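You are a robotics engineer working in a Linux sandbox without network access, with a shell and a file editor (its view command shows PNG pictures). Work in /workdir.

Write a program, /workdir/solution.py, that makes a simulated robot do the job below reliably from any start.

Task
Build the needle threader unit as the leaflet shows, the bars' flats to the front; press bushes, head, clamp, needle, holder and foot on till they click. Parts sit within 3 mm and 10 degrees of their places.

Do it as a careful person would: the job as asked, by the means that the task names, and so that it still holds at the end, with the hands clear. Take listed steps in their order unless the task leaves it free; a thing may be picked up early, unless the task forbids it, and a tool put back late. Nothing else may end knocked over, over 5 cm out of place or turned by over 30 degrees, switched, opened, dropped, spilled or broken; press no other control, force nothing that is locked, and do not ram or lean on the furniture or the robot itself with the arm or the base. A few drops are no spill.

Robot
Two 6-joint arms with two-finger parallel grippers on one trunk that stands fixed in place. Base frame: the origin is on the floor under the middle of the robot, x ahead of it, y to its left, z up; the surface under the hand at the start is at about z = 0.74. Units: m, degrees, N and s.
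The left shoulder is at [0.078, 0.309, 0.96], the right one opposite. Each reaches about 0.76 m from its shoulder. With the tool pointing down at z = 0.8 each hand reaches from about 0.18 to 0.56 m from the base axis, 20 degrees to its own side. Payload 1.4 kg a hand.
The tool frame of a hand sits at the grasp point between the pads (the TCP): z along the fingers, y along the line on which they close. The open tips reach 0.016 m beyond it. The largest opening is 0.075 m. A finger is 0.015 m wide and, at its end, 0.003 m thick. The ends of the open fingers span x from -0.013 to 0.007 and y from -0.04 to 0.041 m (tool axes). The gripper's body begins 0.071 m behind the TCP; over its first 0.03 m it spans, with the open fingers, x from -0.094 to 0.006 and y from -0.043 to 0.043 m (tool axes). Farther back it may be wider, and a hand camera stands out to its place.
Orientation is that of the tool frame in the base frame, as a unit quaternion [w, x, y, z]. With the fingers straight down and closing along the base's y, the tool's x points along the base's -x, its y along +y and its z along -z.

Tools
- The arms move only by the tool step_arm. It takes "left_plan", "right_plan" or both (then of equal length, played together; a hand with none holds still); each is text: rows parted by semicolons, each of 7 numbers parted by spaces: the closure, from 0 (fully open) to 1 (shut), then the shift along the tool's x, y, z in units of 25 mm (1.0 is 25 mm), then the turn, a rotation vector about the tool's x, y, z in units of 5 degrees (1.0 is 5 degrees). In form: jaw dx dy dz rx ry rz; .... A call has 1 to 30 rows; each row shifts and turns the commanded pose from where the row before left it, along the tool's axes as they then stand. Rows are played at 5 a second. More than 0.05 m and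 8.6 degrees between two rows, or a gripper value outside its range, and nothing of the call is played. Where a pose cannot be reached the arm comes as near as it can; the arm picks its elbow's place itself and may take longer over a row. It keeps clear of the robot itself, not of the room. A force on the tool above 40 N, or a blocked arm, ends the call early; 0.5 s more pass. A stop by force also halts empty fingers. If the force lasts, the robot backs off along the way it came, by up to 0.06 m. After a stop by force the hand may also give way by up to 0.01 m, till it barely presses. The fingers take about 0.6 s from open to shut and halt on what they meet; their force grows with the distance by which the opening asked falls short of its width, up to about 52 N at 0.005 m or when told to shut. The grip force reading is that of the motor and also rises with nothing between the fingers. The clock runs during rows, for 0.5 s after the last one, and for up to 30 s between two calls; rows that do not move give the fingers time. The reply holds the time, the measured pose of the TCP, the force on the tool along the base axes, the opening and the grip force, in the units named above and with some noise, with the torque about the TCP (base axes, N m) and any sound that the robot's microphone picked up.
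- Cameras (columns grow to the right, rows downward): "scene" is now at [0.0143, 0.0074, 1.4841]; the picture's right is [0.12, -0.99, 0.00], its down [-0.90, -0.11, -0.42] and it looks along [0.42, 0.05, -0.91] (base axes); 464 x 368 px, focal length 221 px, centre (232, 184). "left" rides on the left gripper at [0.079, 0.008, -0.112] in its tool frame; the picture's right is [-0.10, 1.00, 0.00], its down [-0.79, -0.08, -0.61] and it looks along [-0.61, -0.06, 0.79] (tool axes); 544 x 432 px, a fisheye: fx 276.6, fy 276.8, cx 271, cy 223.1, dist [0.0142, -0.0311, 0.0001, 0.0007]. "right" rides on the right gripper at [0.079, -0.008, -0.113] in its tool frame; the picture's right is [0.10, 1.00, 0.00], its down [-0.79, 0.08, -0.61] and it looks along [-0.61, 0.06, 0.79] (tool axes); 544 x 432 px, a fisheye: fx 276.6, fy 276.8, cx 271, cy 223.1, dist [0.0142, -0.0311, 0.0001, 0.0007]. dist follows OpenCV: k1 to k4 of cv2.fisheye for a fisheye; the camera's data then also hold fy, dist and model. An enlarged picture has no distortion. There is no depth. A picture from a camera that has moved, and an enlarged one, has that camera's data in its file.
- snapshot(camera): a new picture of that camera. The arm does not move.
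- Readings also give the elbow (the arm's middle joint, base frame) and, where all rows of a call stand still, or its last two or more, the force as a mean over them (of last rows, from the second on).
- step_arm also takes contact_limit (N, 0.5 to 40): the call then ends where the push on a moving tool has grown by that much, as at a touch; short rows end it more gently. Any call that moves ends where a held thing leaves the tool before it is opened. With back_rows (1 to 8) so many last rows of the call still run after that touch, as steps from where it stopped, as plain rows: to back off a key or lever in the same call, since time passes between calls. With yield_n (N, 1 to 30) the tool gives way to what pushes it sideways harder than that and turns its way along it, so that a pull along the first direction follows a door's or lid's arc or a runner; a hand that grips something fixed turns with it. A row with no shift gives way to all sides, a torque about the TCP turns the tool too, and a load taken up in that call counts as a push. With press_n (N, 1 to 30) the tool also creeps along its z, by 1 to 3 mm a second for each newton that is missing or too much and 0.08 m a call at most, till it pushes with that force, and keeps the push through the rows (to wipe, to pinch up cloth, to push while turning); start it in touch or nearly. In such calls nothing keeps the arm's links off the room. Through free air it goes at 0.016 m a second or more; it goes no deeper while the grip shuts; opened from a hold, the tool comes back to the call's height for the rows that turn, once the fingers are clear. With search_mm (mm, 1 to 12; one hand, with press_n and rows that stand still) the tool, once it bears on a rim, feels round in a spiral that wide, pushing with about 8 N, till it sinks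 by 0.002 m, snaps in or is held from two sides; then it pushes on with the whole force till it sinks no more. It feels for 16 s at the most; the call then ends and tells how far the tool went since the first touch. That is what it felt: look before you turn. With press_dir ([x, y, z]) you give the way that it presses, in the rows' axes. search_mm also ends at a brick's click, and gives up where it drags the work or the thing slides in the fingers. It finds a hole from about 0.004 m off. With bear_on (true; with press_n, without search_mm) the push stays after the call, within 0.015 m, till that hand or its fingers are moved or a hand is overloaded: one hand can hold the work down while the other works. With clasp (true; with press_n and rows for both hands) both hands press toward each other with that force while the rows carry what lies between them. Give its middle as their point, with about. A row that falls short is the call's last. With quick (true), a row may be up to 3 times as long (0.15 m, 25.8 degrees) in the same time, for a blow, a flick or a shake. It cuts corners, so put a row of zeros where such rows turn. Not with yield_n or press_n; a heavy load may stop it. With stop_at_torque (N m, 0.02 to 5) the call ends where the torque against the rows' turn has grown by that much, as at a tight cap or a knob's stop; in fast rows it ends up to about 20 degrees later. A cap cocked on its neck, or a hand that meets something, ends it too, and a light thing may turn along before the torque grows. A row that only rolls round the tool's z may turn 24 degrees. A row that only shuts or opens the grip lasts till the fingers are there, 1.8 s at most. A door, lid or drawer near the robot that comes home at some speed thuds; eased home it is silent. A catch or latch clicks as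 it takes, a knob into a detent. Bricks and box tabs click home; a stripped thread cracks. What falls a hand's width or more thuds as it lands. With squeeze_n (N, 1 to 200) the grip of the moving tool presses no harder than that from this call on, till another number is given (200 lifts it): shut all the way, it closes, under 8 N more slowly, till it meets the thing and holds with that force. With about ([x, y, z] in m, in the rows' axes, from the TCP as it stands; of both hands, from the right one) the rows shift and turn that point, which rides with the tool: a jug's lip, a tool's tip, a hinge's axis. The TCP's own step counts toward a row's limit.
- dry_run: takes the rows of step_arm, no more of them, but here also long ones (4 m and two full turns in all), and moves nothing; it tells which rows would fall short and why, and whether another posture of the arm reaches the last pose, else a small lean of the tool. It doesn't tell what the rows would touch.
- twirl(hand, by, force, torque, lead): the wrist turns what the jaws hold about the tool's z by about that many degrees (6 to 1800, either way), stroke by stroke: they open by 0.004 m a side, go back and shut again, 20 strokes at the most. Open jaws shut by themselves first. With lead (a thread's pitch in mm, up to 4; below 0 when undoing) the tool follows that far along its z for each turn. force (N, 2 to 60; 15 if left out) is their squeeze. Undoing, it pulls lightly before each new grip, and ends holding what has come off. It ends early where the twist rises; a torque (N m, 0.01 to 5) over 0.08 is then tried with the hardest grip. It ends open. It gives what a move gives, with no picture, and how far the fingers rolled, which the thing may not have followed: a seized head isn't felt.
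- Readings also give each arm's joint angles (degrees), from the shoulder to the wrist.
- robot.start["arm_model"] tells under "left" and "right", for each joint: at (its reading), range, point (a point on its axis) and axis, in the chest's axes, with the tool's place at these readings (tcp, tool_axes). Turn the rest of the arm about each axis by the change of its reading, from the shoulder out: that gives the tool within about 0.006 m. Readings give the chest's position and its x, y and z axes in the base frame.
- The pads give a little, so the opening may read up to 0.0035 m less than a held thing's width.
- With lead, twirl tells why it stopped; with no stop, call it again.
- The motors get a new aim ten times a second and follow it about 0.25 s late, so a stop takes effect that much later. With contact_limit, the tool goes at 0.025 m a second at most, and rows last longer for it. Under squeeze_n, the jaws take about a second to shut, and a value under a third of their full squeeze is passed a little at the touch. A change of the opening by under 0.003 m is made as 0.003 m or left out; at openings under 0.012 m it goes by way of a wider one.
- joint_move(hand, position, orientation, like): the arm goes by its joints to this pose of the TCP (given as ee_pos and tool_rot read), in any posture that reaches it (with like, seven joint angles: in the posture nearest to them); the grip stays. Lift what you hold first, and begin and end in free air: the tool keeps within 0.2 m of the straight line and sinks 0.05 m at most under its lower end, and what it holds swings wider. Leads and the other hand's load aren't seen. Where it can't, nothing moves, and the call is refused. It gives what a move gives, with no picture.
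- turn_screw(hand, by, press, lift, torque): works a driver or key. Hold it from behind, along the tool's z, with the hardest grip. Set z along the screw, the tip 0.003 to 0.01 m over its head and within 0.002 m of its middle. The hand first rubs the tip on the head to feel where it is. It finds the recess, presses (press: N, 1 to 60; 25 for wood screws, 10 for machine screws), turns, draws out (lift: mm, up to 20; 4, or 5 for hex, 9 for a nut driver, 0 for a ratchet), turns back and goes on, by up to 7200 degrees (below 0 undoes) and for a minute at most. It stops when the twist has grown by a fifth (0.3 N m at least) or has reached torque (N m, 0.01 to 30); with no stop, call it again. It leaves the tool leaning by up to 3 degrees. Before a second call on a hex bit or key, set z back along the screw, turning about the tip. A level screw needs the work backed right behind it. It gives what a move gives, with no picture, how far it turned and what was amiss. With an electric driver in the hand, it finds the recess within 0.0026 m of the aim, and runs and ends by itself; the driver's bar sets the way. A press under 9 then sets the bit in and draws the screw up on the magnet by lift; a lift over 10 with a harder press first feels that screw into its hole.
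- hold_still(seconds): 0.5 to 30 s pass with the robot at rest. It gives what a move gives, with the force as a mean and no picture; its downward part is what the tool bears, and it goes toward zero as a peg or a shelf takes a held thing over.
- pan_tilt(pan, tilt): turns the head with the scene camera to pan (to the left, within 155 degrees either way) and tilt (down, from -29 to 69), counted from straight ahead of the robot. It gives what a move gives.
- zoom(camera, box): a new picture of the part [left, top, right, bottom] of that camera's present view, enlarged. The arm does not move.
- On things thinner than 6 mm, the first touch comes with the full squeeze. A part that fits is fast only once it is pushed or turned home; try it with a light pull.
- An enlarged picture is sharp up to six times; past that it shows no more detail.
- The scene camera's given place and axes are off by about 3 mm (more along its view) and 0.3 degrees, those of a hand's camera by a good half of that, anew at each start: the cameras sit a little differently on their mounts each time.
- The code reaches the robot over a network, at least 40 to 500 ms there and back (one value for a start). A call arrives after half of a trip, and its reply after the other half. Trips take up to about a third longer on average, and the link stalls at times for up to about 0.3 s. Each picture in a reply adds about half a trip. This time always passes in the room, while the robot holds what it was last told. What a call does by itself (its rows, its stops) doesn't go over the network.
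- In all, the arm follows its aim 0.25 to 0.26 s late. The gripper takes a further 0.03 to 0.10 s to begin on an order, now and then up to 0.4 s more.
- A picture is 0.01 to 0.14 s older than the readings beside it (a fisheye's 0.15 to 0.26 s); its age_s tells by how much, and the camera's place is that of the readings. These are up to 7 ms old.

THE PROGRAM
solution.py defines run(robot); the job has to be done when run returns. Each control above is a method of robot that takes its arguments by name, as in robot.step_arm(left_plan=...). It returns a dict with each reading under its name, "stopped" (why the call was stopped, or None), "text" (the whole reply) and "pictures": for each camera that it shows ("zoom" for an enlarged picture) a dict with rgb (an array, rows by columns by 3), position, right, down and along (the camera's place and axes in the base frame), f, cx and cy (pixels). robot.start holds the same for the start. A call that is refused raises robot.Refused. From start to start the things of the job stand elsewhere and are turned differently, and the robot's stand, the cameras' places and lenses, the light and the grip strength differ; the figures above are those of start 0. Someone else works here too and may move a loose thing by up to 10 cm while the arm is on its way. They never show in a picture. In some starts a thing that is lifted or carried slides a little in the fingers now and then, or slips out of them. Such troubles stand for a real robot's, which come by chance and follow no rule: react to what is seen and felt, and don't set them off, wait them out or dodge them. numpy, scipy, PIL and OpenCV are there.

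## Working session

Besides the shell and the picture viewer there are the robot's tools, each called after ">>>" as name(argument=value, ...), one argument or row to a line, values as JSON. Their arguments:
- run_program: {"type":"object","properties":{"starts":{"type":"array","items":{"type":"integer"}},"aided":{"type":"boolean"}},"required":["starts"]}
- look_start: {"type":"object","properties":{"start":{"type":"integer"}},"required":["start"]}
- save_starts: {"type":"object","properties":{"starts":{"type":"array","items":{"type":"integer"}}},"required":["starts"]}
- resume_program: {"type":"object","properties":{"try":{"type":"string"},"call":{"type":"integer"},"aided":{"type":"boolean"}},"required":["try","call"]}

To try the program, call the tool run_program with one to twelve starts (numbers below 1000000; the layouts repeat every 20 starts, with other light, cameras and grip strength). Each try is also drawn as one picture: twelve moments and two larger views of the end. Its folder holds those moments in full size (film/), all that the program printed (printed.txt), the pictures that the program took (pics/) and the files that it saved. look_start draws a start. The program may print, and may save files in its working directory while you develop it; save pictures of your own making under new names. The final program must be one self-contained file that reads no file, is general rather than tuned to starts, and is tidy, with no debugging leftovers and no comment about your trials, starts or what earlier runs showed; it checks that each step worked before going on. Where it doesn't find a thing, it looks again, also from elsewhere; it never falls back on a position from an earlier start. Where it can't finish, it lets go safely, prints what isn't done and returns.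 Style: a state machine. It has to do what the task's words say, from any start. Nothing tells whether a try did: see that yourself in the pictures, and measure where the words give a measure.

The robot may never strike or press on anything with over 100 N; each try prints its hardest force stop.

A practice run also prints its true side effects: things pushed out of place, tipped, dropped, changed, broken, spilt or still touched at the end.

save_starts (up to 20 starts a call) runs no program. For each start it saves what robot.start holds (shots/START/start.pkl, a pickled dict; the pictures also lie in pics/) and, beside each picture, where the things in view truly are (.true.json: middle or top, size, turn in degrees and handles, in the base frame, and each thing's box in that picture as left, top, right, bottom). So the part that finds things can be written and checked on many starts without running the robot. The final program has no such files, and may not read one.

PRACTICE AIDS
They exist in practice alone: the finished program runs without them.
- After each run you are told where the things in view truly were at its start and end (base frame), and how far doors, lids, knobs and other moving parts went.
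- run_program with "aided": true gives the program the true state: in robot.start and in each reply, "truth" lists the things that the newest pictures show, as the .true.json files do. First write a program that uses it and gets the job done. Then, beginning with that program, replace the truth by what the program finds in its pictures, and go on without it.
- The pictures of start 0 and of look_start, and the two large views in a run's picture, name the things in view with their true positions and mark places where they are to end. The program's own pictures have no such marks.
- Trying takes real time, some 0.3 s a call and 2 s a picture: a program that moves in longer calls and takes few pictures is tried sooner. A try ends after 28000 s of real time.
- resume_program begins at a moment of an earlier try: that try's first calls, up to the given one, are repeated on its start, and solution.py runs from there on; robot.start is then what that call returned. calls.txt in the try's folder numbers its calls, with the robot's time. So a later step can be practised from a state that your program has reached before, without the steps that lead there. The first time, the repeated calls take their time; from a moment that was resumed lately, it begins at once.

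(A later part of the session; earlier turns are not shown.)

```bash
cd /workdir; cat src/s5_hand.py
```

```text
# ---------------------------------------------------------------- the hands

OPENING = 75.0
STIFFNESS = np.array([80, 80, 80, 10, 10, 10]) * 1000.0         # N mm per radian
LAG = np.array([[0.5, 1.25, 0.8, 1.35, 1.2, 0.7], [0.45, 1.65, 1.65, 1.25, 1.2, 0.75]]) * DEG    # how far a sliding joint trails its aim, each way
TUG = np.array([[0.7, 1.8, 1.55, 1.75, 1.5, 1.15], [0.7, 2.3, 1.7, 1.8, 1.5, 1.1]]) * DEG        # the tug of one row that just breaks it loose
SCATTER = np.array([0.08, 0.13, 0.13, 0.14, 0.1, 0.08]) * DEG     # how much the step that follows a tug varies
BACKLASH = np.array([0.1, 0, 0, 0, 0.06, 0.03]) * DEG
FLEX = 0.04                                                      # the share of a motor's pull that shows in its reading alone
FINGER_SECTIONS = ((15.5, -3.6, 6.2, 0, 3), (4.4, -14.5, 6.3, 0, 4.9), (-11.7, -26.4, 6.3, 0.4, 7.7), (-52, -62.5, 7, 2.7, 23.8), (-68, -68, 7, 2.7, 24))


def finger_shape(sign):
    rings = [[(x, sign * y, z) for x, y in ((back, inner), (front, inner), (front, outer), (back, outer))]
             for z, back, front, inner, outer in FINGER_SECTIONS]
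    return Shape(Solid(rings[:3]), Solid(rings[2:]))


def palm_shape(side):
    """The gripper's body, the wrist and the camera on its stalk, all with some room to spare."""
    return Shape(box(-100, 12, -52, 52, -105, -66), box(-86, 2, -42, 42, -215, -105),
                 box(59, 99, 7 * side - 19, 7 * side + 19, -137, -97), beam(-10, 7 * side, -170, 79, 7 * side, -122, 24, 24))


class ArmErrors:
    """A Kalman filter for how the hand's true pose differs from the one that the motors report.

    Its state: joint offsets, joint sag, a twist of the tool, a shift of the base, and a
    remainder that fades as the hand moves on.
    """

    REMAINDER = spread(1.2, 0.3)

    def __init__(self, side):
        self.side, self.state, self.last = side, np.zeros(30), None
        self.cov = block_diag(np.eye(6) * (1.5 * DEG) ** 2, np.eye(6) * (0.7 * DEG) ** 2, spread(6, 3), spread(4, 0.3), self.REMAINDER)

    def fade(self, T):
        step = np.full(6, np.inf) if self.last is None else step_between(self.last, T)
        return np.exp(-np.linalg.norm(step[:3]) / 400 - np.linalg.norm(step[3:]) / 1.5)

    def true_pose(self, q):
        offsets, sag, twist, base, remainder = self.state.reshape(5, 6)
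        bent = forward(self.side, q + offsets + sag * jacobian(self.side, q)[2] / 400)
        return stepped(stepped(np.eye(4), base) @ bent, twist + remainder * self.fade(forward(self.side, q)))

    def joints_for(self, T):
        """The readings at which the hand truly has this pose, or None beyond its reach."""
        read = T
        for _ in range(3):
            q = joints(self.side, read)
            if q is None:
                return None
            read = read @ inverse(self.true_pose(q)) @ T
        return joints(self.side, read)

    def predict(self, q):
        """Carries the filter to these readings; gives the covariance of the hand's pose."""
        T, J = forward(self.side, q), jacobian(self.side, q)
        fade, self.last = self.fade(T), T
        scale = np.r_[np.ones(24), np.full(6, fade)]
        self.state, self.cov = self.state * scale, self.cov * np.outer(scale, scale)
        back = block_diag(T[:3, :3].T, T[:3, :3].T)
        play = back @ J * (0.6 * BACKLASH + 0.025 * DEG)
        self.cov[24:, 24:] += (1 - fade ** 2) * self.REMAINDER + spread(0.15, 0.05) + play @ play.T
        base = np.block([[np.eye(3), np.cross(np.eye(3), T[:3, 3]).T], [np.zeros((3, 3)), np.eye(3)]])
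        self.rates = np.c_[back @ J, back @ J * J[2] / 400, np.eye(6), back @ base, np.eye(6)]
        return self.rates @ self.cov @ self.rates.T

    def correct(self, q, seen, cov):
        """Takes in the pose and covariance that a fit made of the predicted ones."""
        before = self.rates @ self.cov @ self.rates.T
        gain = self.cov @ self.rates.T @ np.linalg.inv(before)
        for _ in range(3):
            self.state = self.state + gain @ step_between(self.true_pose(q), seen)
        self.cov = self.cov - gain @ (before - cov) @ gain.T


class Interrupted(Exception):
    """A call to the robot ended before its last row."""


class Hand:
    """One arm, steered in joint angles, with its gripper and camera."""

    def __init__(self, robot, name):
        self.robot, self.name, self.side = robot, name, 1 if name == 'left' else -1
        self.errors = ArmErrors(self.side)
        self.tool = Body(name, np.eye(4), None, palm_shape(self.side))
        self.fingers = [Body('finger', np.eye(4), self.tool, finger_shape(sign)) for sign in (1, -1)]
        self.screens = self.fingers + [Body('palm', np.eye(4), self.tool, Shape(self.tool.shape.solids[0]))]
        self.rest = joints(self.side, pose((250, 520 * self.side, 1000), tool_axes(45 * self.side, 10)))
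        self.lag, self.tug, self.tugged = LAG.copy(), TUG.copy(), None
        self.closure, self.heard, self.aim = 0.0, '', None
        self.take(robot.start)
        self.mount = inverse(forward(self.side, self.q)) @ camera_pose(robot.start['pictures'][name])
        self.camera = Body('camera', self.mount, self.tool)
        self.lens = View(robot.start['pictures'][name], self.camera)

    # readings

    def take(self, reply):
        w, x, y, z = reply[self.name + '_tool_rot']
        self.locate(pose(np.array(reply[self.name + '_ee_pos']) * 1000, Rotation.from_quat([x, y, z, w]).as_matrix()))
        self.gap = reply[self.name + '_finger_gap'] * 1000
        self.heard += ''.join(re.findall('heard:.*', reply.get('text', '')))
        self.force = np.array(reply.get(self.name + '_mean force', reply[self.name + '_force']))
        self.fingers[0].local, self.fingers[1].local = pose((0, self.gap / 2, 0)), pose((0, -self.gap / 2, 0))

    def locate(self, read):
        """Takes in the pose that the motors report; with no aim known, the aim is taken to be there."""
        reading = joints(self.side, read)
        self.aim = reading if self.aim is None else self.aim
        pull = self.aim - reading
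        self.q = reading - FLEX * pull - BACKLASH * np.clip(pull / (0.35 * LAG[0]), -1, 1)
        self.tool.local = self.errors.true_pose(self.q)
        self.misread = inverse(self.tool.local) @ read

    def margin(self, T):
        """How far, in degrees, the joints stay from their stops when the hand has this pose."""
        return joint_margin(self.side, T @ self.misread)

    def view(self, box=None):
        """A new picture, whole or enlarged."""
        if box is None:
            picture = self.robot.snapshot(camera=self.name)['pictures'][self.name]
        else:
            picture = self.robot.zoom(camera=self.name, box=box)['pictures']['zoom']
        self.locate(camera_pose(picture) @ inverse(self.mount))
        return View(picture, self.camera)

    def calibrate(self):
        """Finds how the camera sits on its mount from the outlines of the fingers."""
        self.camera.cov = spread([1.5, 1.5, 3], 0.17)
        for gap in (45, 14):
            self.open_to(gap)
            self.wait(0.5)
            fit = Fit([self.view([172, 160, 372, 360])], self.fingers, self.fingers, [self.camera])
            fit.solve()
            self.camera.cov = fit.cov + spread(0.1, 0.01)

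    # calls

    def play(self, aims, **options):
        """Sends one row for each of the joint aims."""
        rows, self.tugged = [], None
        for aim in aims:
            aim = np.clip(aim, JOINT_RANGE[:, 0] + DEG, JOINT_RANGE[:, 1] - DEG)
            step = step_between(forward(self.side, self.aim), forward(self.side, aim))
            count = int(max(np.linalg.norm(step[:3]) / 40, np.linalg.norm(step[3:]) / (6.5 * DEG))) + 1
            poses = [forward(self.side, q) for q in np.linspace(self.aim, aim, count + 1)]
            rows += [step_between(*pair) / np.repeat([25, 5 * DEG], 3) for pair in zip(poses, poses[1:])]
            self.aim = aim
        for first in range(0, len(rows), 30):
            plan = '; '.join(' '.join(f'{value:.5f}' for value in (self.closure, *row)) for row in rows[first:first + 30])
            reply = self.robot.step_arm(**{self.name + '_plan': plan}, **options)
            self.aim = None if reply['stopped'] else self.aim
            self.take(reply)
            if reply['stopped']:
                raise Interrupted(reply['stopped'])

    def wait(self, seconds):
        self.take(self.robot.hold_still(seconds=seconds))

    def jump(self, q):
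        """Goes to these joint angles by the robot's own path, which also settles where its aim is."""
        T = forward(self.side, q)
        x, y, z, w = Rotation.from_matrix(T[:3, :3]).as_quat()
        reply = self.robot.joint_move(hand=self.name, position=list(T[:3, 3] / 1000), orientation=[w, x, y, z])
        self.aim = q
        self.take(reply)

    def open_to(self, gap):
        self.closure = float(np.clip(1 - gap / OPENING, 0, 1))
        self.play([self.aim] * 3)

    def grip(self, force):
        self.closure = 1.0
        self.play([self.aim] * 7, squeeze_n=force)

    # motions

    def lead(self, change):
        """How far ahead the joints must aim to make this change."""
        return np.where(change > 0, self.lag[0], self.lag[1]) * np.clip(change / (0.3 * DEG), -1, 1)

    def leg(self, start, end, pace):
        """Aims that ease the joints from start to end, at about pace mm a row."""
        step = step_between(forward(self.side, start), forward(self.side, end))
        count = int(max(np.linalg.norm(step[:3]), 250 * np.abs(end - start).max()) / pace) + 2
        shares = np.linspace(0, 1, count + 1)
        lead = self.lead(end - start)
        return [start + 0.8 * lead] + [start + lead + (end - start) * (s + s * s * (3 - 2 * s)) / 2 for s in shares[1:]] + [end + lead]

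    def learn(self, change, end):
        """Corrects the lags by how far short of its end a free motion stopped."""
        for row, sign in enumerate((1, -1)):
            self.lag[row] = np.clip(self.lag[row] + 0.3 * sign * (end - self.q) * (sign * change > 0.4 * DEG), 0.5 * LAG[row], 1.5 * LAG[row])

    def travel(self, path, pace=20):
        """Follows the path and comes to rest at its end."""
        starts = [self.q] + path[:-1]
        aims = [aim for start, end in zip(starts, path) for aim in self.leg(start, end, pace)]
        self.play(aims + [aims[-1], path[-1] + 0.3 * (aims[-1] - path[-1])])
        self.learn(path[-1] - starts[-1], path[-1])

    def slide(self, goal, pace=5, free=True):
        """Goes to the goal in a straight line."""
        start = self.tool.local
        step = step_between(start, goal)
        count = int(max(np.linalg.norm(step[:3]), 200 * np.linalg.norm(step[3:])) / pace) + 2
        path = [self.errors.joints_for(stepped(start, step * share)) for share in np.linspace(0, 1, count + 1)]
        if any(q is None for q in path):
            raise Interrupted('out of reach')
        leads = self.lead(np.diff(path, axis=0) * count)
        aims = [path[0] + 0.8 * leads[0], *(path[1:] + leads)]
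        self.play(aims + [aims[-1], aims[-1], path[-1] + 0.3 * leads[-1]])
        if free:
            self.learn(path[-1] - path[0], path[-1])

    def miss(self, goal, point):
        """What the hand lacks of the goal at a point (tool axes), and how each joint moves it there."""
        T, J = self.tool.local, jacobian(self.side, self.q)
        J[:3] += np.cross(J[3:].T, T[:3, :3] @ point).T
        return np.r_[carry(goal, point) - carry(T, point), T[:3, :3] @ step_between(T, goal)[3:]], J

    def nudge(self, goal, point, slack):
        """Tugs at a few joints for a moment, to bring a point of the hand nearer to where the goal has it.

        The columns of slack span the error that may stay. Gives False, and does nothing, once it is within them.
        """
        if self.tugged:
            before, asked = self.tugged
            error, J = self.miss(before, point)
            short = (asked + np.linalg.solve(J, error)) * np.sign(asked)
            self.tug = np.clip(self.tug + np.array([asked > 0, asked < 0]) * np.where(short > 0.8 * np.abs(asked), short + 0.06 * TUG, 0.5 * short),
                               0.6 * TUG, 1.6 * TUG)
        error, J = self.miss(goal, point)
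        scale = block_diag(np.linalg.inv(slack), np.diag(1 / (np.array([1.3, 1.3, 2.5]) * DEG)))
        rates, wanted = scale @ J, scale @ error
        if np.linalg.norm(wanted) < 1:
            return False
        choices = []
        for subset in range(1, 64):
            used = rates * (subset >> np.arange(6) & 1)
            change = np.linalg.lstsq(used, wanted, rcond=None)[0]
            noise = np.linalg.norm(used, axis=0) * (SCATTER + 0.2 * np.abs(change))
            choices.append((np.sum((used @ change - wanted) ** 2) + 0.6 * noise @ noise, change * (np.abs(change) > 1e-6)))
        change = min(choices, key=lambda choice: choice[0])[1]
        change *= min(0.9, 1.2 * DEG / np.abs(change).max())
        before, base = self.tool.local, self.q
        self.play([base + np.sign(change) * np.where(change > 0, *self.tug) + change / 0.85, base + change, base + change])
        self.tugged = before, change
        return True

    def pushing(self, point, force):
        """The offsets of the joints' aims that make a point of the hand push straight down."""
        return -force * self.miss(self.tool.local, point)[1][2] / STIFFNESS
```

```bash
cd /workdir; cat src/s6_bench.py src/s7_plan.py
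```

```text
# ---------------------------------------------------------------- the bench: where things are, and finding them

def resting_poses(part):
    """The poses in which the part can lie on a level surface at height zero."""
    hulls = [ConvexHull(solid.points) for solid in part.shape.solids if solid.planes is not None or isinstance(solid, Wire)]
    centre = np.average([h.points.mean(0) for h in hulls], axis=0, weights=[h.volume for h in hulls])
    planes = ConvexHull(part.shape.points).equations
    heights = -(planes[:, :3] @ centre + planes[:, 3])
    downs = []
    for k in np.argsort(heights):
        down = planes[k, :3]
        stable = (planes[:, :3] @ (centre + heights[k] * down) + planes[:, 3]).max() < 0.05
        if stable and all(abs(down[2] - d[2]) > 0.25 if part.yaws is None else down @ d < 0.95 for d in downs):
            downs.append(down)
    poses = []
    for down in downs:
        axis = np.cross(down, -UP)
        axes = turn((unit(axis) if np.linalg.norm(axis) > 1e-3 else np.eye(3)[1]) * np.arccos(np.clip(-down[2], -1, 1)))
        poses.append(pose(-axes @ centre * [1, 1, 0] - UP * (part.shape.points @ axes[2]).min(), axes))
    return poses


def upright(T):
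    """The pose with its lean taken out."""
    axis = np.cross(T[:3, 2], UP)
    return pose(T[:3, 3], turn(unit(axis) * np.arccos(np.clip(T[2, 2], -1, 1))) @ T[:3, :3])


class Bench:
    """The board with its stands, the frame and the parts."""

    def __init__(self, robot):
        self.robot = robot
        shapes = make_shapes()
        self.board = Body('board', np.eye(4), None, shapes['mat'], weight=0.3)
        self.stands, self.frame, self.room = (Body(name, np.eye(4), self.board, shapes[name]) for name in ('stands', 'frame', 'room'))
        self.plate = Body('plate', np.eye(4), None, Shape(box(-120, 163, -420, 420, 835, 869)))
        self.parts = make_parts()
        for part in self.parts:
            part.parent, part.shape = self.board, shapes['bush' if 'bush' in part.name else part.name.replace(' ', '_')]
        self.named = {body.name: body for body in self.parts + [self.frame]}

    def things(self, but=None):
        return [self.board, self.stands, self.frame] + [part for part in self.parts if part.known and part is not but]

    def obstacles(self, but=None):
        return self.things(but)[1:] + [self.room, self.plate]

    def floor(self, place):
        """The height of the board or the table under a point."""
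        x, y, _ = carry(inverse(self.board.local), place)
        return self.board.local[2, 3] + (0.2 if -178 < x < 124 and -310 < y < 300 else TABLE)

    # the head's camera

    def view(self, camera=None, box=None):
        if box is None:
            picture = self.robot.snapshot(camera='scene')['pictures']['scene']
        else:
            picture = self.robot.zoom(camera='scene', box=box)['pictures']['zoom']
        return View(picture, camera or Body('head', camera_pose(picture)))

    def face(self, place):
        self.robot.pan_tilt(pan=np.arctan2(place[1], place[0]) / DEG, tilt=min(np.arctan2(730, np.hypot(*place[:2])) / DEG, 68))

    def close_up(self, whole, place, width):
        return self.view(whole.camera, whole.box_round(place, width, 0.79))

    def guess_board(self, view):
        """A rough pose of the board from the green patch that is most like it."""
        red, green, blue = cv2.GaussianBlur(view.image, (0, 0), 1).transpose(2, 0, 1)
        guesses = []
        for limit in np.linspace(-0.04, 0.1, 8):
            count, labels, stats, _ = cv2.connectedComponentsWithStats(((green - red > limit * (green + red)) & (green > 1.1 * blue)).astype(np.uint8))
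            for k in np.flatnonzero(stats[1:, cv2.CC_STAT_AREA] > 1500) + 1:
                points = view.on_level(np.argwhere(labels == k)[:, ::-1] + 0.5, BOARD_HEIGHT)[:, :2].astype(np.float32)
                yaw = ((cv2.minAreaRect(points)[2] + 45) % 90 - 45) * DEG
                (near, right), (far, left) = np.percentile(points @ about(2, yaw)[:2, :2], [0.2, 99.8], axis=0)
                misfit = abs(left - right - 598) + max(far - near - 290, 0.3 * (290 - far + near))
                guesses.append((misfit, pose(about(2, yaw) @ [far - 118, (left + right) / 2 + 5, BOARD_HEIGHT], about(2, yaw))))
        return min(guesses, key=lambda guess: guess[0], default=(np.inf, None))

    def find_board(self):
        for pan, tilt in ((0, 60), (25, 58), (-25, 58), (0, 45)):
            self.robot.pan_tilt(pan=pan, tilt=tilt)
            whole = self.view()
            misfit, guess = self.guess_board(whole)
            if misfit < 80:
                self.board.local, self.board.cov = guess, spread([12, 12, 2], [0.2, 0.2, 2])
                fit = Fit([self.close_up(whole, guess[:3, 3], 170)], self.things(), self.things() + [self.plate], [self.board])
                fit.search([8, 4, 2])
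                fit.refine([2, 1.5, 1, 1])
                if fit.support([self.stands, self.frame])[0] > 0.2:
                    self.board.local = upright(self.board.local)
                    return True
        return False

    # loose parts

    def strangers(self, view, others):
        """Pixels at which something lies that the model does not explain, the most marked first."""
        smooth = cv2.GaussianBlur(view.rgb, (0, 0), 0.8)
        change = np.log(smooth + 15.0) - np.log(cv2.medianBlur(smooth, 2 * int(view.focal[0] / 36) + 1) + 15.0)
        light = change.mean(2)
        mask = (np.maximum(np.abs(light) / 0.3, np.linalg.norm(change - light[..., None], axis=2) / 0.16) > 1).astype(np.uint8)
        for body in others + self.things()[1:] + [self.plate]:
            for solid in body.shape.solids:
                outline = cv2.convexHull(view.project(carry(body.world(), solid.points)).clip(-3000, 3000).astype(np.int32))
                cv2.polylines(cv2.fillConvexPoly(mask, outline, 0), [outline], True, 0, 4)
        for solid in self.board.shape.solids[0], self.room.shape.solids[1]:
            for ring in solid.points.reshape(2, -1, 3):
                cv2.polylines(mask, [view.project(carry(self.board.local, ring)).astype(np.int32)], True, 0, 5)
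        _, _, stats, centres = cv2.connectedComponentsWithStats(cv2.morphologyEx(mask, cv2.MORPH_CLOSE, np.ones((5, 5), np.uint8)))
        areas = stats[1:, cv2.CC_STAT_AREA] * (1000 / view.focal[0]) ** 2
        return [centres[k + 1] + 0.5 for k in np.argsort(-areas) if 20 < areas[k] < 2500]

    def match(self, part, view, place, radius, others):
        """Lays the part, within radius of the place, in the resting pose that fits the picture best; gives how well."""
        around = others + [body for body in self.things(part) if body is self.board or body.shape.reaches(body.world(), place, 110)]
        part.parent, part.cov = None, spread(1.5, 6)
        grid = np.mgrid[-1:1:17j, -1:1:17j, 0:1].reshape(3, -1).T * radius
        width = max(round(np.ptp(view.project(place + grid[:2]), axis=0).max()), 2)
        trials = []
        for rest in resting_poses(part):
            for yaw in range(0, 1 if part.yaws is None and abs(rest[2, 2]) > 0.99 else 360, 15):
                part.local = pose((*place[:2], self.floor(place)), about(2, yaw * DEG)) @ rest
                found = view.samples([part], [part] + around)
                if len(found['owner']) > 8:
                    pixels, normals, _ = view.linearise(found['points'], found['along'], [], [])
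                    shifts = view.project(place + grid) - view.project(place)
                    u, v = np.clip(pixels + shifts[:, None], 0, view.size - 1).astype(int).transpose(2, 0, 1)
                    scores = view.closeness(width)[View.bins(normals), v, u] @ found['weight'] / (found['weight'].sum() + 10)
                    trials.append((scores.max(), pose(grid[scores.argmax()]) @ part.local))
        results = [(0, part.local)]
        for _, part.local in sorted(trials, key=lambda trial: -trial[0])[:6]:
            part.cov = lying_spread(part.local, radius / 8, 6)
            fit = Fit([view], [part], [part] + around, [part])
            fit.refine([width, width / 2 + 0.5, 1.5, 1])
            fit.resample()
            share, count = fit.support([part])
            results.append((share * count / (count + 15), part.local))
        quality, part.local = max(results, key=lambda result: result[0])
        return quality

    def scan(self, part, others):
        """Looks the board and the table round it over for a loose part; gives its likely poses with their quality."""
        self.face(self.board.local[:3, 3])
        whole = self.view()
        whole.camera.cov = spread(4, 0.4)
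        views = [self.close_up(whole, carry(self.board.local, (x, y, 0)), 110) for x in (-110, 100) for y in (-235, 0, 235)]
        fit = Fit(views, self.things(part), self.things(part) + others + [self.plate], [whole.camera])
        fit.search([6, 3])
        fit.refine([2, 1.5, 1, 1])
        finds = []
        for view in views:
            for pixel in self.strangers(view, others)[:12]:
                place = view.on_level(pixel, self.floor(view.on_level(pixel, BOARD_HEIGHT)) + 7)
                x, y, _ = carry(inverse(self.board.local), place)
                if -260 < x < 200 and abs(y) < 400 and view.contains(pixel, 12) and ('bush' not in part.name or bronze(view, pixel)):
                    finds.append((self.match(part, view, place, 8, others), part.local))
        finds.sort(key=lambda find: -find[0])
        return [find for k, find in enumerate(finds) if all(np.linalg.norm(find[1][:3, 3] - better[:3, 3]) > 22 for _, better in finds[:k])]


def lying_spread(T, shift, degrees):
    """The covariance, in its own axes, of a pose that is only free to slide and swivel on a level surface."""
    back = block_diag(T[:3, :3].T, T[:3, :3].T)
    return back @ spread([shift, shift, 0.3], [1.5, 1.5, degrees]) @ back.T


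def bronze(view, pixel):
    red, green, blue = cv2.getRectSubPix(view.image, (15, 15), tuple(pixel)).transpose(2, 0, 1)
    return np.mean((red > 1.12 * green) & (green > 1.45 * blue)) > 0.25


# ---------------------------------------------------------------- planning grips and routes

PUSH = 27.0


def grip_pose(part, yaw, lean):
    """The tool's pose, in the part's axes, for a grip from that direction."""
    axes = tool_axes(yaw, lean)
    place = part.grip - axes @ [5.4 - 4.2 * max(0, 1 - lean / 30), 0, 15.5]
    place[2] = part.grip[2] - min(axes[2] @ [x, 0, 15.5] for x in (-3.6, 6.2))
    return pose(place, axes)


class Space:
    """The room that the things on the bench leave to a hand."""

    def __init__(self, bodies):
        self.bodies = bodies
        self.frames = [inverse(body.world()) for body in self.bodies]

    def room(self, hand, T, opening, limit, held=None):
        """The least room round the hand at pose T; the palm is given some more than the fingers."""
        pieces = [(finger.shape, T @ pose((0, sign * opening / 2, 0)), 0) for finger, sign in zip(hand.fingers, (1, -1))]
        pieces += [(hand.tool.shape, T, 5)] + ([(held.shape, T @ held.local, 0)] if held else [])
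        return min(body.shape.gap(shape, back @ place, limit + extra) - extra
                   for shape, place, extra in pieces for body, back in zip(self.bodies, self.frames))

    def hidden(self, eye, place):
        """The share of the surroundings of a place that is hidden from the eye."""
        points = place + np.c_[circle(0, 0, 8, 8), np.ones(8)]
        return np.any([body.shape.hides(carry(back, points), carry(back, eye)) for body, back in zip(self.bodies, self.frames)], axis=0).mean()

    def route(self, hand, goal, opening, held=None):
        """Joint angles to pass on a free way to the goal, or None."""
        ends = hand.tool.local, goal
        last = hand.errors.joints_for(goal)
        if last is None:
            return None
        rooms = [min(self.room(hand, T, opening, 25, held) - 1.5, 16) for T in ends]

        def free(path):
            for start, end in zip([hand.q] + path, path):
                for q in np.linspace(start, end, int(np.abs(end - start).max() / (1.5 * DEG)) + 2)[1:]:
                    T = hand.errors.true_pose(q)
                    need = min(22, *(room + np.linalg.norm((T[:3, 3] - E[:3, 3]) * [0.2, 0.2, 0.04]) for room, E in zip(rooms, ends)))
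                    if self.room(hand, T, opening, need + 1, held) < need:
                        return False
            return True

        def over(T, height, inward):
            place = T[:3, 3] + unit(np.r_[60 - T[0, 3], 300 * hand.side - T[1, 3], 0]) * inward
            for lean in (0, 12, 24, 36, -12, -24):
                via = pose((*place[:2], max(height, place[2])), turn(np.cross(unit(T[:3, 3] - [60, 300 * hand.side, 0]), UP) * lean * DEG) @ T[:3, :3])
                if hand.margin(via) > 3:
                    return [hand.errors.joints_for(via)]
            return []

        if free([last]):
            return [last]
        for height in np.arange(min(T[2, 3] for T in ends) + 35, 1150, 35):
            for inward in (0, 60):
                first, second = (over(T, height, inward) if inward or height > T[2, 3] + 10 else [] for T in ends)
                for path in (first, second, first + second):
                    if path and free(path + [last]):
                        return path + [last]
        return None


class Station:
    """A grip on a part at one end of its journey, with what speaks against it."""

    def __init__(self, hand, part, place, grip, rise, pressed):
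        self.hand, self.part, self.place, self.grip, self.rise = hand, part, place, grip, rise
        self.tool, self.cost, self.checked = place @ grip, np.inf, False
        self.opening = self.way_out = self.stand_off = None
        margin = min(hand.margin(T) for T in (self.tool, raised(self.tool, rise)))
        if margin > 3:
            q = hand.errors.joints_for(self.tool)
            strain = -PUSH * jacobian(hand.side, q)[2] / STIFFNESS * pressed
            if np.all((q + strain > JOINT_RANGE[:, 0] + 2 * DEG) & (q + strain < JOINT_RANGE[:, 1] - 2 * DEG)):
                self.cost = (4 * np.exp(-(margin - 3) / 7) + ((q[4] - np.pi / 2) / DEG / 50) ** 2 + (q[5] / DEG / 80) ** 2
                             + np.sum((strain[3:] / (12 * DEG)) ** 2) + np.linalg.norm(self.tool[:2, 3] - [60, 300 * hand.side]) / 400)

    def backed(self, T, distance=None):
        return pose(self.way_out * (distance or self.stand_off)) @ T

    def slack(self):
        """The error with which the fingers may close: along them, across them and upward."""
        across = self.tool[:3, 1]
        return np.column_stack([1.2 * np.cross(across, UP), 0.7 * across, UP * np.clip(self.part.grip[2] / 8, 0.7, 2)])

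    def find_way_out(self, space):
        """Chooses the fingers' opening and the shortest straight way that takes them clear of the part; gives its cost."""
        hand, whole = self.hand, Space(space.bodies + [Body('part', self.place, None, self.part.shape)])
        ways = [way for angle in (0, 25, -25, 50) for way in [self.tool[:3, :3] @ about(1, -angle * DEG) @ -UP] if way[2] > 0.15]
        for play in (14, 10, 7):
            self.opening = max(self.part.width + play, 13)
            if space.room(hand, self.tool, self.opening + 2, 1) < 0.6:
                continue
            for self.stand_off in (35, 50, 65, 80):
                for self.way_out in ways:
                    end = self.backed(self.tool)
                    if hand.margin(end) > 3 and whole.room(hand, end, self.opening, 13) > 12 and all(
                            space.room(hand, self.backed(self.tool, d), self.opening + 2 + min(d / 10, 3), 4) > min(0.6 + d / 15, 3)
                            for d in np.arange(4, self.stand_off, 6)):
                        return (14 - play) / 3 + self.stand_off / 60
        return np.inf

    def check(self, space):
        """Adds what the neighbours have against it: the fingers' play and the camera's view."""
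        self.checked, hand = True, self.hand
        heights = np.r_[np.arange(0, self.rise, 6), self.rise]
        if any(space.room(hand, raised(self.tool, h), self.part.width, 2) < 0.6 + min(h / 10, 1) for h in heights):
            self.cost = np.inf
        else:
            self.cost += self.find_way_out(space) + 4 * sum(space.hidden(carry(T, hand.mount[:3, 3]), carry(T @ inverse(self.grip), self.part.grip))
                                                            for T in (raised(self.tool, self.rise), self.tool))


def plan_transfer(bench, hands, part):
    """The best pair of stations for taking the part from where it is to its seat, or None."""
    space = Space(bench.obstacles(part))
    start, seat = part.world(), bench.frame.world() @ part.seat
    pairs = []
    for hand in hands:
        for lean in (0, 4, 8, 12, 16, 20, 25, 30, 35, 40, 45, 50):
            picks, places = ([Station(hand, part, T, grip_pose(part, yaw, lean), rise, pressed) for yaw in part.yaws or range(-180, 180, 15)]
                             for T, rise, pressed in ((start, part.lift, False), (seat, part.entry - part.seat[2, 3] + 12, part.press)))
            combined = zip(picks, places) if part.yaws else ((a, b) for a in picks if a.cost < np.inf for b in places)
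            pairs += [(((lean - 25) / 18) ** 2, a, b) for a, b in combined if a.cost + b.cost < np.inf]
    while pairs:
        extra, pick, place = min(pairs, key=lambda pair: pair[0] + pair[1].cost + pair[2].cost)
        if pick.checked and place.checked:
            return pick, place
        (place if pick.checked else pick).check(space)
        pairs = [pair for pair in pairs if pair[1].cost + pair[2].cost < np.inf]
    return None
```

```bash
cd /workdir; cat src/s8_job.py; cat dev/harness.py dev/ld.py dev/sl.py dev/ov.py dev/ck.py; cat solution.py
```

```text
# ---------------------------------------------------------------- the job

HOVER = 4.5


class Job:
    """The state machine. Each state is a method that gives the next one."""

    def __init__(self, robot):
        self.robot, self.bench = robot, Bench(robot)
        self.hands = [Hand(robot, 'left'), Hand(robot, 'right')]
        self.hand = self.part = self.pick = self.place = None
        self.tries = 0

    def run(self, state=None):
        state = state or self.survey
        while state:
            state = state()

    # seeing

    def held(self, hand):
        return next((part for part in self.bench.parts if part.parent is hand.tool), None)

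    def look(self, hand, places=None, size=130, free=(), but=None):
        """Corrects the hand's pose, and those of the free parts, by a picture: a whole one, or one enlarged round some places."""
        view = hand.view(None if places is None else hand.lens.box_round(places, size))
        hand.tool.cov = hand.errors.predict(hand.q)
        bodies = [body for body in self.bench.things(but) if view.takes_in(body)]
        fit = Fit([view], bodies, bodies + hand.screens, [hand.tool, *free])
        fit.solve()
        hand.errors.correct(hand.q, hand.tool.local, fit.cov[:6, :6])
        for k, part in enumerate(free, 1):
            part.cov = fit.cov[6 * k:6 * k + 6, 6 * k:6 * k + 6]
        return fit

    # moving

    def go(self, hand, goal):
        held = self.held(hand)
        path = Space(self.bench.obstacles(held)).route(hand, goal, hand.gap, held)
        if path is None:
            raise Interrupted('no free way')
        hand.travel(path)

    def park(self, hand):
        if np.abs(hand.q - hand.rest).max() > 10 * DEG:
            self.go(hand, hand.errors.true_pose(hand.rest))

    # states

    def survey(self):
        for hand in self.hands:
            hand.jump(hand.rest)
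        if not self.bench.find_board():
            return self.finish
        for hand in self.hands:
            hand.calibrate()
            for y, height, yaw in ((110, 240, -20), (170, 200, 10)):
                x = min(self.bench.board.local[0, 3] - 70, 380)
                self.go(hand, pose((x, self.bench.board.local[1, 3] + y * hand.side, BOARD_HEIGHT + height), tool_axes(yaw * hand.side, 15)))
                self.look(hand)
            self.park(hand)
        return self.choose

    def choose(self):
        self.part, self.tries = next((part for part in self.bench.parts if not part.done), None), 0
        if self.part is None:
            return self.finish
        return self.plan if self.part.known else self.search

    def search(self):
        for hand in self.hands:
            self.park(hand)
        loose = [part for part in self.bench.parts if part.shape is self.part.shape and not part.done]
        for part in loose:
            part.known = False
        for part, (quality, place) in zip(loose, self.bench.scan(self.part, [])):
            part.parent, part.local, part.known = None, place, True
            part.cov = lying_spread(place, 3, 8)
        return self.plan if self.part.known else self.finish

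    def plan(self):
        stations = plan_transfer(self.bench, self.hands, self.part)
        if stations is None:
            return self.finish
        self.pick, self.place = stations
        self.hand = self.pick.hand
        return self.approach

    def approach(self):
        hand, part = self.hand, self.part
        self.park(self.hands[hand is self.hands[0]])
        hand.open_to(self.pick.opening)
        self.go(hand, self.pick.backed(part.world() @ self.pick.grip))
        self.look(hand, but=part if part.parent is None else None)
        self.see_part()
        return self.grasp

    def see_part(self):
        part = self.part
        if part.parent is None:
            part.cov = part.cov + lying_spread(part.local, 0.5, 2)
        fit = self.look(self.hand, carry(part.world(), part.grip), 150, [part] if part.parent is None else [])
        if part.parent is None and part.local[2, 2] > 0.95:
            part.local = upright(part.local)
        return fit

    def grasp(self):
        hand, part = self.hand, self.part
        point = carry(inverse(self.pick.grip), part.grip)
        hand.slide(self.pick.backed(part.world() @ self.pick.grip, 14))
        self.see_part()
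        hand.slide(part.world() @ self.pick.grip, 3)
        for _ in range(10):
            self.see_part()
            if not hand.nudge(part.world() @ self.pick.grip, point, self.pick.slack()):
                break
        hand.grip(200 if part.press else 20)
        part.cov = spread([0.15, 0.15, 0.05], 0.5) if part.parent else part.cov + lying_spread(part.local, 0.7, 2)
        self.look(hand, carry(part.world(), part.grip), 150, [part])
        part.attach(hand.tool, part.cov + spread(0.2, 0.5))
        return self.lift

    def lift(self):
        goal = raised(self.hand.tool.local, self.part.lift + 5)
        self.hand.slide(goal, 4, free=False)
        return self.carry

    def target(self, height):
        """The tool's pose that holds the part so high over its seat."""
        return raised(self.place.tool @ inverse(self.pick.grip), height) @ inverse(self.part.local)

    def see_fit(self):
        part = self.part
        part.cov = part.cov + spread(0.1, 0.3)
        entry = carry(self.bench.frame.world(), (*part.seat[:2, 3], part.entry))
        return self.look(self.hand, [entry, entry - 12 * UP], 130, [part])

    def carry(self):
        hand, part = self.hand, self.part
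        self.go(hand, self.target(part.entry - part.seat[2, 3] + 14))
        part.cov = part.cov + spread([0.3, 0.3, 1], 2)
        self.look(hand, free=[part])
        self.see_fit()
        return self.align

    def align(self):
        """Brings the part to a few mm short of its entry, on the arc along which the shoulder alone will lower it."""
        hand, part = self.hand, self.part
        for attempt in range(14):
            goal, point = self.target(part.entry - part.seat[2, 3]), part.local[:3, 3]
            way = unit(hand.miss(goal, point)[1][:3, 1])
            goal = pose(-HOVER * way) @ goal
            if attempt == 0:
                hand.slide(pose(-way) @ goal, 3)
            elif not hand.nudge(goal, point, 0.45 * np.eye(3) + 1.8 * np.outer(way, way)):
                break
            self.see_fit()
        return self.engage

    def depth(self):
        """How far the part is over its seat."""
        return carry(inverse(self.bench.frame.world()), self.part.world()[:3, 3])[2] - self.part.seat[2, 3]

    def engage(self):
        hand, part = self.hand, self.part
        entry, base = part.entry - part.seat[2, 3], hand.q
        rate = -hand.miss(hand.tool.local, part.local[:3, 3])[1][2, 1]
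        turns = hand.lag[0, 1] + np.array([-0.5, *(self.depth() - entry + np.array([2.5, 5, 7.5, 10]))]) / rate
        for first, last in zip(turns, turns[1:]):
            hand.play([base + np.eye(6)[1] * angle for angle in np.linspace(first, last, 4)])
            if self.depth() < entry - 2.5:
                return self.insert
        self.see_fit()
        self.tries += 1
        if self.tries > 3:
            return self.finish
        hand.slide(self.target(part.entry - part.seat[2, 3] + 10), 3)
        self.see_fit()
        return self.align

    def insert(self):
        hand, part = self.hand, self.part
        while self.depth() > 0.8:
            before = self.depth()
            hand.slide(self.target(max(before - 15, -1)), 3, free=False)
            if before - self.depth() < 1:
                break
        self.see_fit()
        return self.press if part.press else self.release

    def press(self):
        hand, part = self.hand, self.part
        base = hand.q
        for force in np.linspace(PUSH / 5, PUSH, 5):
            if re.search('click|snap', hand.heard):
                break
            hand.play([base + hand.pushing(part.local[:3, 3], force)] * 3)
        hand.play([(hand.aim + base) / 2, base, base])
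        self.see_fit()
        return self.release

    def release(self):
        hand, part = self.hand, self.part
        hand.open_to(self.place.opening)
        part.attach(self.bench.frame, spread([0.3, 0.3, 2], [1, 1, 4]))
        part.local = inverse(self.bench.frame.world()) @ self.place.tool @ inverse(self.pick.grip)
        hand.slide(self.place.backed(hand.tool.local))
        return self.check

    def check(self):
        part = self.part
        top = carry(part.world(), (0, 0, part.shape.bounds[1][2]))
        self.look(self.hand, [top, carry(self.bench.frame.world(), (0, 0, 96))], 150, [part])
        part.done, self.hand.heard = True, ''
        return self.choose

    def finish(self):
        missing = [part.name for part in self.bench.parts if not part.done]
        print('Not done: ' + ', '.join(missing) if missing else 'The unit is built.')


def run(robot):
    Job(robot).run()
import sys,os,traceback,copy
sys.path.insert(0,'/workdir/dev')
import ld
from ld import *
class Spy:
    def __init__(s,robot,n=0): s.r=robot; s.n=n; s.t=robot.start['time']; s.start=robot.start; s.Refused=robot.Refused; s.truth={}
    def __getattr__(s,name):
        f=getattr(s.r,name)
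        def call(**k):
            s.n+=1; r=f(**k); s.t=r.get('time',s.t)
            tx=r.get('text','')
            extra=[l for l in tx.split('\n') if not l.startswith(('time','left_','right_','chest','head pan'))] if name in('step_arm','hold_still','joint_move') else []
            ex=' | '.join(extra).strip()
            if r.get('stopped') or any(w in tx.lower() for w in ('click','thud','sound','heard','slip','left the')): log('   !!',name,r.get('stopped'),ex[:300])
            RAW.write(f'{s.n} {name} {str(k)[-160:]}\n   {ex[:300]}\n')
            return r
        return call
class P(pickle.Pickler):
    def persistent_id(s,o): return 'robot' if isinstance(o,Spy) else None
class U(pickle.Unpickler):
    def persistent_load(s,i): return SPY
    def find_class(s,m,n): return getattr(ld,n) if m=='ld' else super().find_class(m,n)
def log(*a): print(f'{SPY.n:4d} {SPY.t:6.1f}',*a,file=OUT,flush=True)
def deg(s): return np.asarray(s)/np.repeat([1,DEG],3)
def main(robot,resume=None,stop=None,verbose=True,patch=None):
    global SPY,OUT,RAW
    OUT=open('log.txt','w'); RAW=open('raw.txt','w'); SPY=Spy(robot); os.makedirs('ov',exist_ok=True); os.makedirs('ck',exist_ok=True)
    open('cat.py','w').write(ld.SRC)
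    solve=Fit.solve
    def solve2(f):
        t0=time.time(); pre=[(b.local,b.cov) for b in f.free]; solve(f)
        v=f.views[0]; inn=[(b.name[:9],deg(step_between(p,b.local)).round(1).tolist()) for b,(p,c) in zip(f.free,pre)]
        sig=np.sqrt(np.diag(pre[0][1]))[:3].round(1).tolist()
        job=JOB[0]; sp=''
        if job.part is not None and job.part in f.bodies: sp='part %.2f/%d'%f.support([job.part])
        log('   fit','W' if v.dist is not None else 'Z','all %.2f/%d'%f.support(f.bodies),sp,'sig',sig,*[f'{n} {x}' for n,x in inn])
        Image.fromarray(overlay(v,f.bodies,f.obstacles,dot=0.7)).save(f'ov/{SPY.n:04d}.jpg',quality=88)
    Fit.solve=solve2
    onu=Hand.nudge
    def nu(h,goal,point,slack):
        e=deg(h.miss(goal,point)[0]); got=''
        if h.tugged: er,J=h.miss(h.tugged[0],point); got=f'got {-np.linalg.solve(J,er)/DEG}'
        r=onu(h,goal,point,slack); log('   nudge',e.round(1),got,f'ask {h.tugged[1]/DEG}' if r else 'OK'); return r
    Hand.nudge=nu
    osl=Hand.slide
    def sl(h,goal,*a,**k):
        d=np.linalg.norm(goal[:3,3]-h.tool.local[:3,3]); osl(h,goal,*a,**k); log('   slide %.0f'%d,'miss',deg(h.miss(goal,np.zeros(3))[0]),'F',h.force,'gap %.1f'%h.gap)
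    Hand.slide=sl
    opl=Hand.play; DATA=open('plays.pkl','wb')
    def pl(h,aims,**k):
        a0,q0,t0=h.aim.copy(),h.q.copy(),SPY.t
        try: opl(h,aims,**k)
        finally: pickle.dump(dict(side=h.side,a0=a0,q0=q0,aims=np.array(aims),q=h.q.copy(),t0=t0,t=SPY.t,state=NOW[0],by=sys._getframe(1).f_code.co_name,F=h.force,n=SPY.n),DATA); DATA.flush()
    Hand.play=pl
    if resume:
        job,state,n=U(open(resume,'rb')).load(); SPY.n=n
    else: job,state=Job(SPY),'survey'
    JOB[:]=[job]
    class Stop(BaseException): pass
    names=[n for n in Job.__dict__ if n in STATES]
    for nm in names:
        def wrap(nm,old):
            def f(j):
                if nm in CHECK: OUT.write(f'# real {time.time()-T0:.0f}\n'); P(open(f'ck/{SPY.n:04d}_{nm}_{(j.part.name if j.part else "").replace(" ","_")}.pkl','wb')).dump((j,nm,SPY.n))
                if stop and stop(j,nm): raise Stop()
                info=''; NOW[0]=nm
                if nm=='approach':
                    g=lambda T:(round(np.degrees(np.arctan2(-T[0,1],T[1,1]))),round(np.degrees(np.arccos(-T[2,2]))))
                    info=f'{j.hand.name} {g(j.pick.tool)} {g(j.place.tool)} at {j.part.world()[:3,3].round()}'
                elif nm in('lift','carry','align','engage','insert','press','release','check'):
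                    W=inverse(j.bench.frame.world())@j.part.world()
                    info=f'gap {j.hand.gap:.1f} off {W[:3,3]-j.part.seat[:3,3]} tilt {W[:2,2]/DEG} yaw {np.degrees(np.arctan2(W[1,0],W[0,0])):.1f}'
                    if nm in('lift','align'): info+=f' hold {deg(step_between(inverse(j.pick.grip),j.part.local))}'
                log(nm.upper(),j.part.name if j.part else '',info)
                return old(j)
            f.__name__=nm
            return f
        setattr(Job,nm,wrap(nm,getattr(Job,nm)))
    if patch: patch(job)
    try: job.run(getattr(job,state))
    except Stop: log('stopped by harness')
    except Exception: log(traceback.format_exc()); print(traceback.format_exc()[-600:])
T0=time.time(); JOB=[]; NOW=['']
STATES='survey choose search plan approach grasp lift carry align engage insert press release check recover finish give_up set_down'.split()
CHECK=('choose','plan','carry','align','press','search','recover')
import glob,pickle,json,time,sys
from PIL import Image, ImageDraw
SRC=''.join(open(f).read() for f in sorted(glob.glob('/workdir/src/s[0-9]*.py')))
open('/tmp/sol_cat.py','w').write(SRC)
exec(compile(SRC,'/tmp/sol_cat.py','exec'))
np.set_printoptions(precision=2,suppress=True,linewidth=200)
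def overlay(view,bodies,obst=None,scale=1,dot=0,col=None,gain=1):
    im=cv2.resize(np.clip(view.rgb*float(gain),0,255).astype(np.uint8),None,fx=scale,fy=scale,interpolation=cv2.INTER_CUBIC)
    s=view.samples(bodies,bodies if obst is None else obst)
    if len(s['owner']):
        u=view.project(s['points'])
        pl,st=view.edges_across(*view.linearise(s['points'],s['along'],[],[])[:2],4)
        hit=(st*(np.abs(pl)<1.25)).sum(1)>0.3
        for p,h in zip(u*scale-0.5,hit):
            c=col or ((0,255,0) if h else (255,0,0))
            if dot: cv2.circle(im,(int(p[0]*16),int(p[1]*16)),int(dot*16),c,-1,cv2.LINE_AA,4)
            else: im[int(round(p[1])),int(round(p[0]))]=c
    return im
def tile(ims,cols,path,labels=None):
    H=max(i.shape[0] for i in ims);W=max(i.shape[1] for i in ims)
    M=np.zeros((H*((len(ims)+cols-1)//cols),W*cols,3),np.uint8)
    for k,i in enumerate(ims):
        y,x=(k//cols)*H,(k%cols)*W; M[y:y+i.shape[0],x:x+i.shape[1]]=i
        cv2.putText(M,str(labels[k] if labels else k),(x+3,y+14),0,0.5,(255,0,255),1,cv2.LINE_AA)
    Image.fromarray(M).save(path)
def kit_bodies(place,shapes=None):
    S=shapes or make_shapes(); kit=Body('kit',pose(place))
    return kit,[Body(n,pose(HOMES.get(n,(0,0,0))),kit,s) for n,s in S.items() if n in HOMES or n in('mat','frame','stands')]
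def group_views(g,sel=None):
    C=camera_pose(g['pics'][0][1]); tool=Body('h',C@pose((0,0,130))); cam=Body('c',pose((0,0,-130)),tool); tool.cov=spread(6,3.5)
    return tool,cam,[View(c,cam,inverse(C)@camera_pose(c)) for n,c in g['pics']]
def tri(obs):
    A=0;b=0
    for v,u in obs:
        d=v.rays(np.array([u],float))[0]; M=np.eye(3)-np.outer(d,d); A=A+M; b=b+M@v.world()[:3,3]
    X=np.linalg.solve(A,b); return X,max(np.linalg.norm(v.project(X)-u) for v,u in obs)
def tool_pose(st,side):
    q=st[side+'_tool_rot']; return pose(np.array(st[side+'_ee_pos'])*1000,Rotation.from_quat([*q[1:],q[0]]).as_matrix())
#!/usr/bin/env python3
# short log: sl.py run [from call] [to call] [pattern to drop]
import sys,re,glob
f=glob.glob(f'/workdir/runs/{sys.argv[1]}*/log.txt')[0]; a=int(sys.argv[2]) if len(sys.argv)>2 else 0; b=int(sys.argv[3]) if len(sys.argv)>3 else 9999
drop=sys.argv[4] if len(sys.argv)>4 else None; n=0
for l in open(f):
    m=re.match(r' *(\d+) +[\d.]+ ',l)
    if m: n=int(m.group(1))
    if a<=n<=b and not (drop and re.search(drop,l)):
        l=re.sub(r'sig \[[^]]*\] ','',l); l=re.sub(r'\S+ joints allow[^|]*\| ','',l); l=re.sub(r' +',' ',l.replace(', ',' ').replace('[ ','[')); print(l.strip()[:210])
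#!/usr/bin/env python3
# ov.py run cols n1 n2 ...   (r prefix: raw picture)
import sys,glob,cv2,numpy as np
d=glob.glob(f'/workdir/runs/{sys.argv[1]}*')[0]; cols=int(sys.argv[2]); ims=[]
for n in sys.argv[3:]:
    f=sorted(glob.glob(d+'/ov/*.jpg'),key=lambda p:abs(int(p[-8:-4])-int(n)))[0]
    im=cv2.imread(f)[::-1,::-1].copy(); cv2.putText(im,f[-8:-4],(3,16),0,0.55,(255,0,255),2); ims.append(im)
H=max(i.shape[0] for i in ims);W=max(i.shape[1] for i in ims)
M=np.zeros((H*((len(ims)+cols-1)//cols),W*cols,3),np.uint8)
for k,i in enumerate(ims): M[(k//cols)*H:(k//cols)*H+i.shape[0],(k%cols)*W:(k%cols)*W+i.shape[1]]=i
cv2.imwrite('/tmp/a.png',M)
import sys; sys.path.insert(0,'/workdir/dev')
import ld, harness
from ld import *
def load(path):
    harness.SPY=None
    return harness.U(open(path,'rb')).load()[0]
def worst(sp,h,T,op,held=None):
    pieces=[('f',f.shape,T@pose((0,s*op/2,0))) for f,s in zip(h.fingers,(1,-1))]+[('palm',h.tool.shape,T)]+([('held',held.shape,T@held.local)] if held else [])
    return min((round(float(bd.shape.gap(s,bk@pl,40))-(5 if n=='palm' else 0),1),n,bd.name) for n,s,pl in pieces for bd,bk in zip(sp.bodies,sp.frames))
import sys; sys.path.insert(0,'/workdir/dev')
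import harness
def run(robot):
    harness.main(robot)
```

View /workdir/start0/pics/000_scene.png

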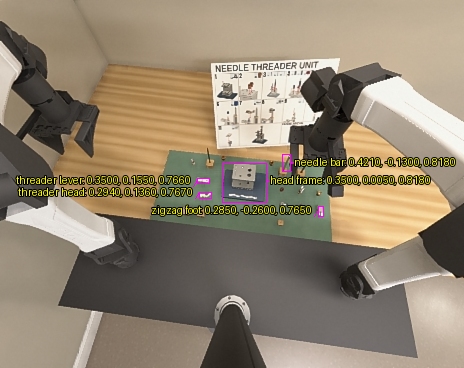

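```bash
cd /workdir; ls runs; ls runs/022_start0 runs/022_start0/ck | head -120; ls /tmp/*.png /workdir/*.png /workdir/dev/*.png 2>/dev/null | head -50
```

```text
002_start1
003_start0
004_start0
005_start0
006_start0
007_start0
008_start0
009_start0
009_start14
009_start19
009_start4
010_start0
010_start20
010_start40
011_start0
012_start0
012_start20
012_start40
013_start12
013_start4
014_start0
014_start21
014_start42
015_start0
015_start20
015_start40
016_start20
016_start21
016_start22
016_start25
016_start26
016_start28
016_start31
016_start33
016_start35
016_start38
017_start0
018_start0
019_start0
020_start0
020_start24
021_start0
021_start25
022_start0
022_start24
runs/022_start0:
calls.txt
cat.py
ck
film
film.png
log.txt
ov
pics
plays.pkl
printed.txt
raw.txt
solution.py

runs/022_start0/ck:
0027_choose_.pkl
0027_search_rear_bush.pkl
0035_plan_rear_bush.pkl
0061_carry_rear_bush.pkl
0064_align_rear_bush.pkl
0099_align_rear_bush.pkl
0110_press_rear_bush.pkl
0120_choose_rear_bush.pkl
0120_plan_front_bush.pkl
0140_carry_front_bush.pkl
0143_align_front_bush.pkl
0153_press_front_bush.pkl
0163_choose_front_bush.pkl
0163_plan_presser_bar.pkl
0186_carry_presser_bar.pkl
0189_align_presser_bar.pkl
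0203_choose_presser_bar.pkl
0203_plan_needle_bar.pkl
0220_carry_needle_bar.pkl
0223_align_needle_bar.pkl
0240_choose_needle_bar.pkl
0240_plan_shaft.pkl
0256_carry_shaft.pkl
0259_align_shaft.pkl
0279_choose_shaft.pkl
0279_plan_presser_spring.pkl
0298_carry_presser_spring.pkl
0301_align_presser_spring.pkl
0322_choose_presser_spring.pkl
0322_plan_return_spring.pkl
0339_carry_return_spring.pkl
0342_align_return_spring.pkl
0363_choose_return_spring.pkl
0363_plan_oil_ring.pkl
0395_carry_oil_ring.pkl
0398_align_oil_ring.pkl
0415_choose_oil_ring.pkl
0415_plan_lever.pkl
0434_carry_lever.pkl
0437_align_lever.pkl
0474_choose_lever.pkl
0474_plan_presser_collar.pkl
0506_carry_presser_collar.pkl
0509_align_presser_collar.pkl
0522_choose_presser_collar.pkl
0522_plan_stop_collar.pkl
0554_carry_stop_collar.pkl
0557_align_stop_collar.pkl
0592_choose_stop_collar.pkl
0592_plan_head.pkl
0625_carry_head.pkl
0628_align_head.pkl
0647_align_head.pkl
0662_align_head.pkl
0677_align_head.pkl
/tmp/a.png
/tmp/b.png
/tmp/leaf.png
/tmp/m.png
/tmp/m1.png
/tmp/m2.png
/tmp/p.png
/tmp/parts.png
/tmp/z00.png
/tmp/z01.png
/tmp/z02.png
/tmp/z03.png
/tmp/z04.png
/tmp/z05.png
/tmp/z06.png
/tmp/z07.png
/tmp/z08.png
/tmp/z09.png
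/tmp/z10.png
/tmp/z11.png
/tmp/z12.png
```

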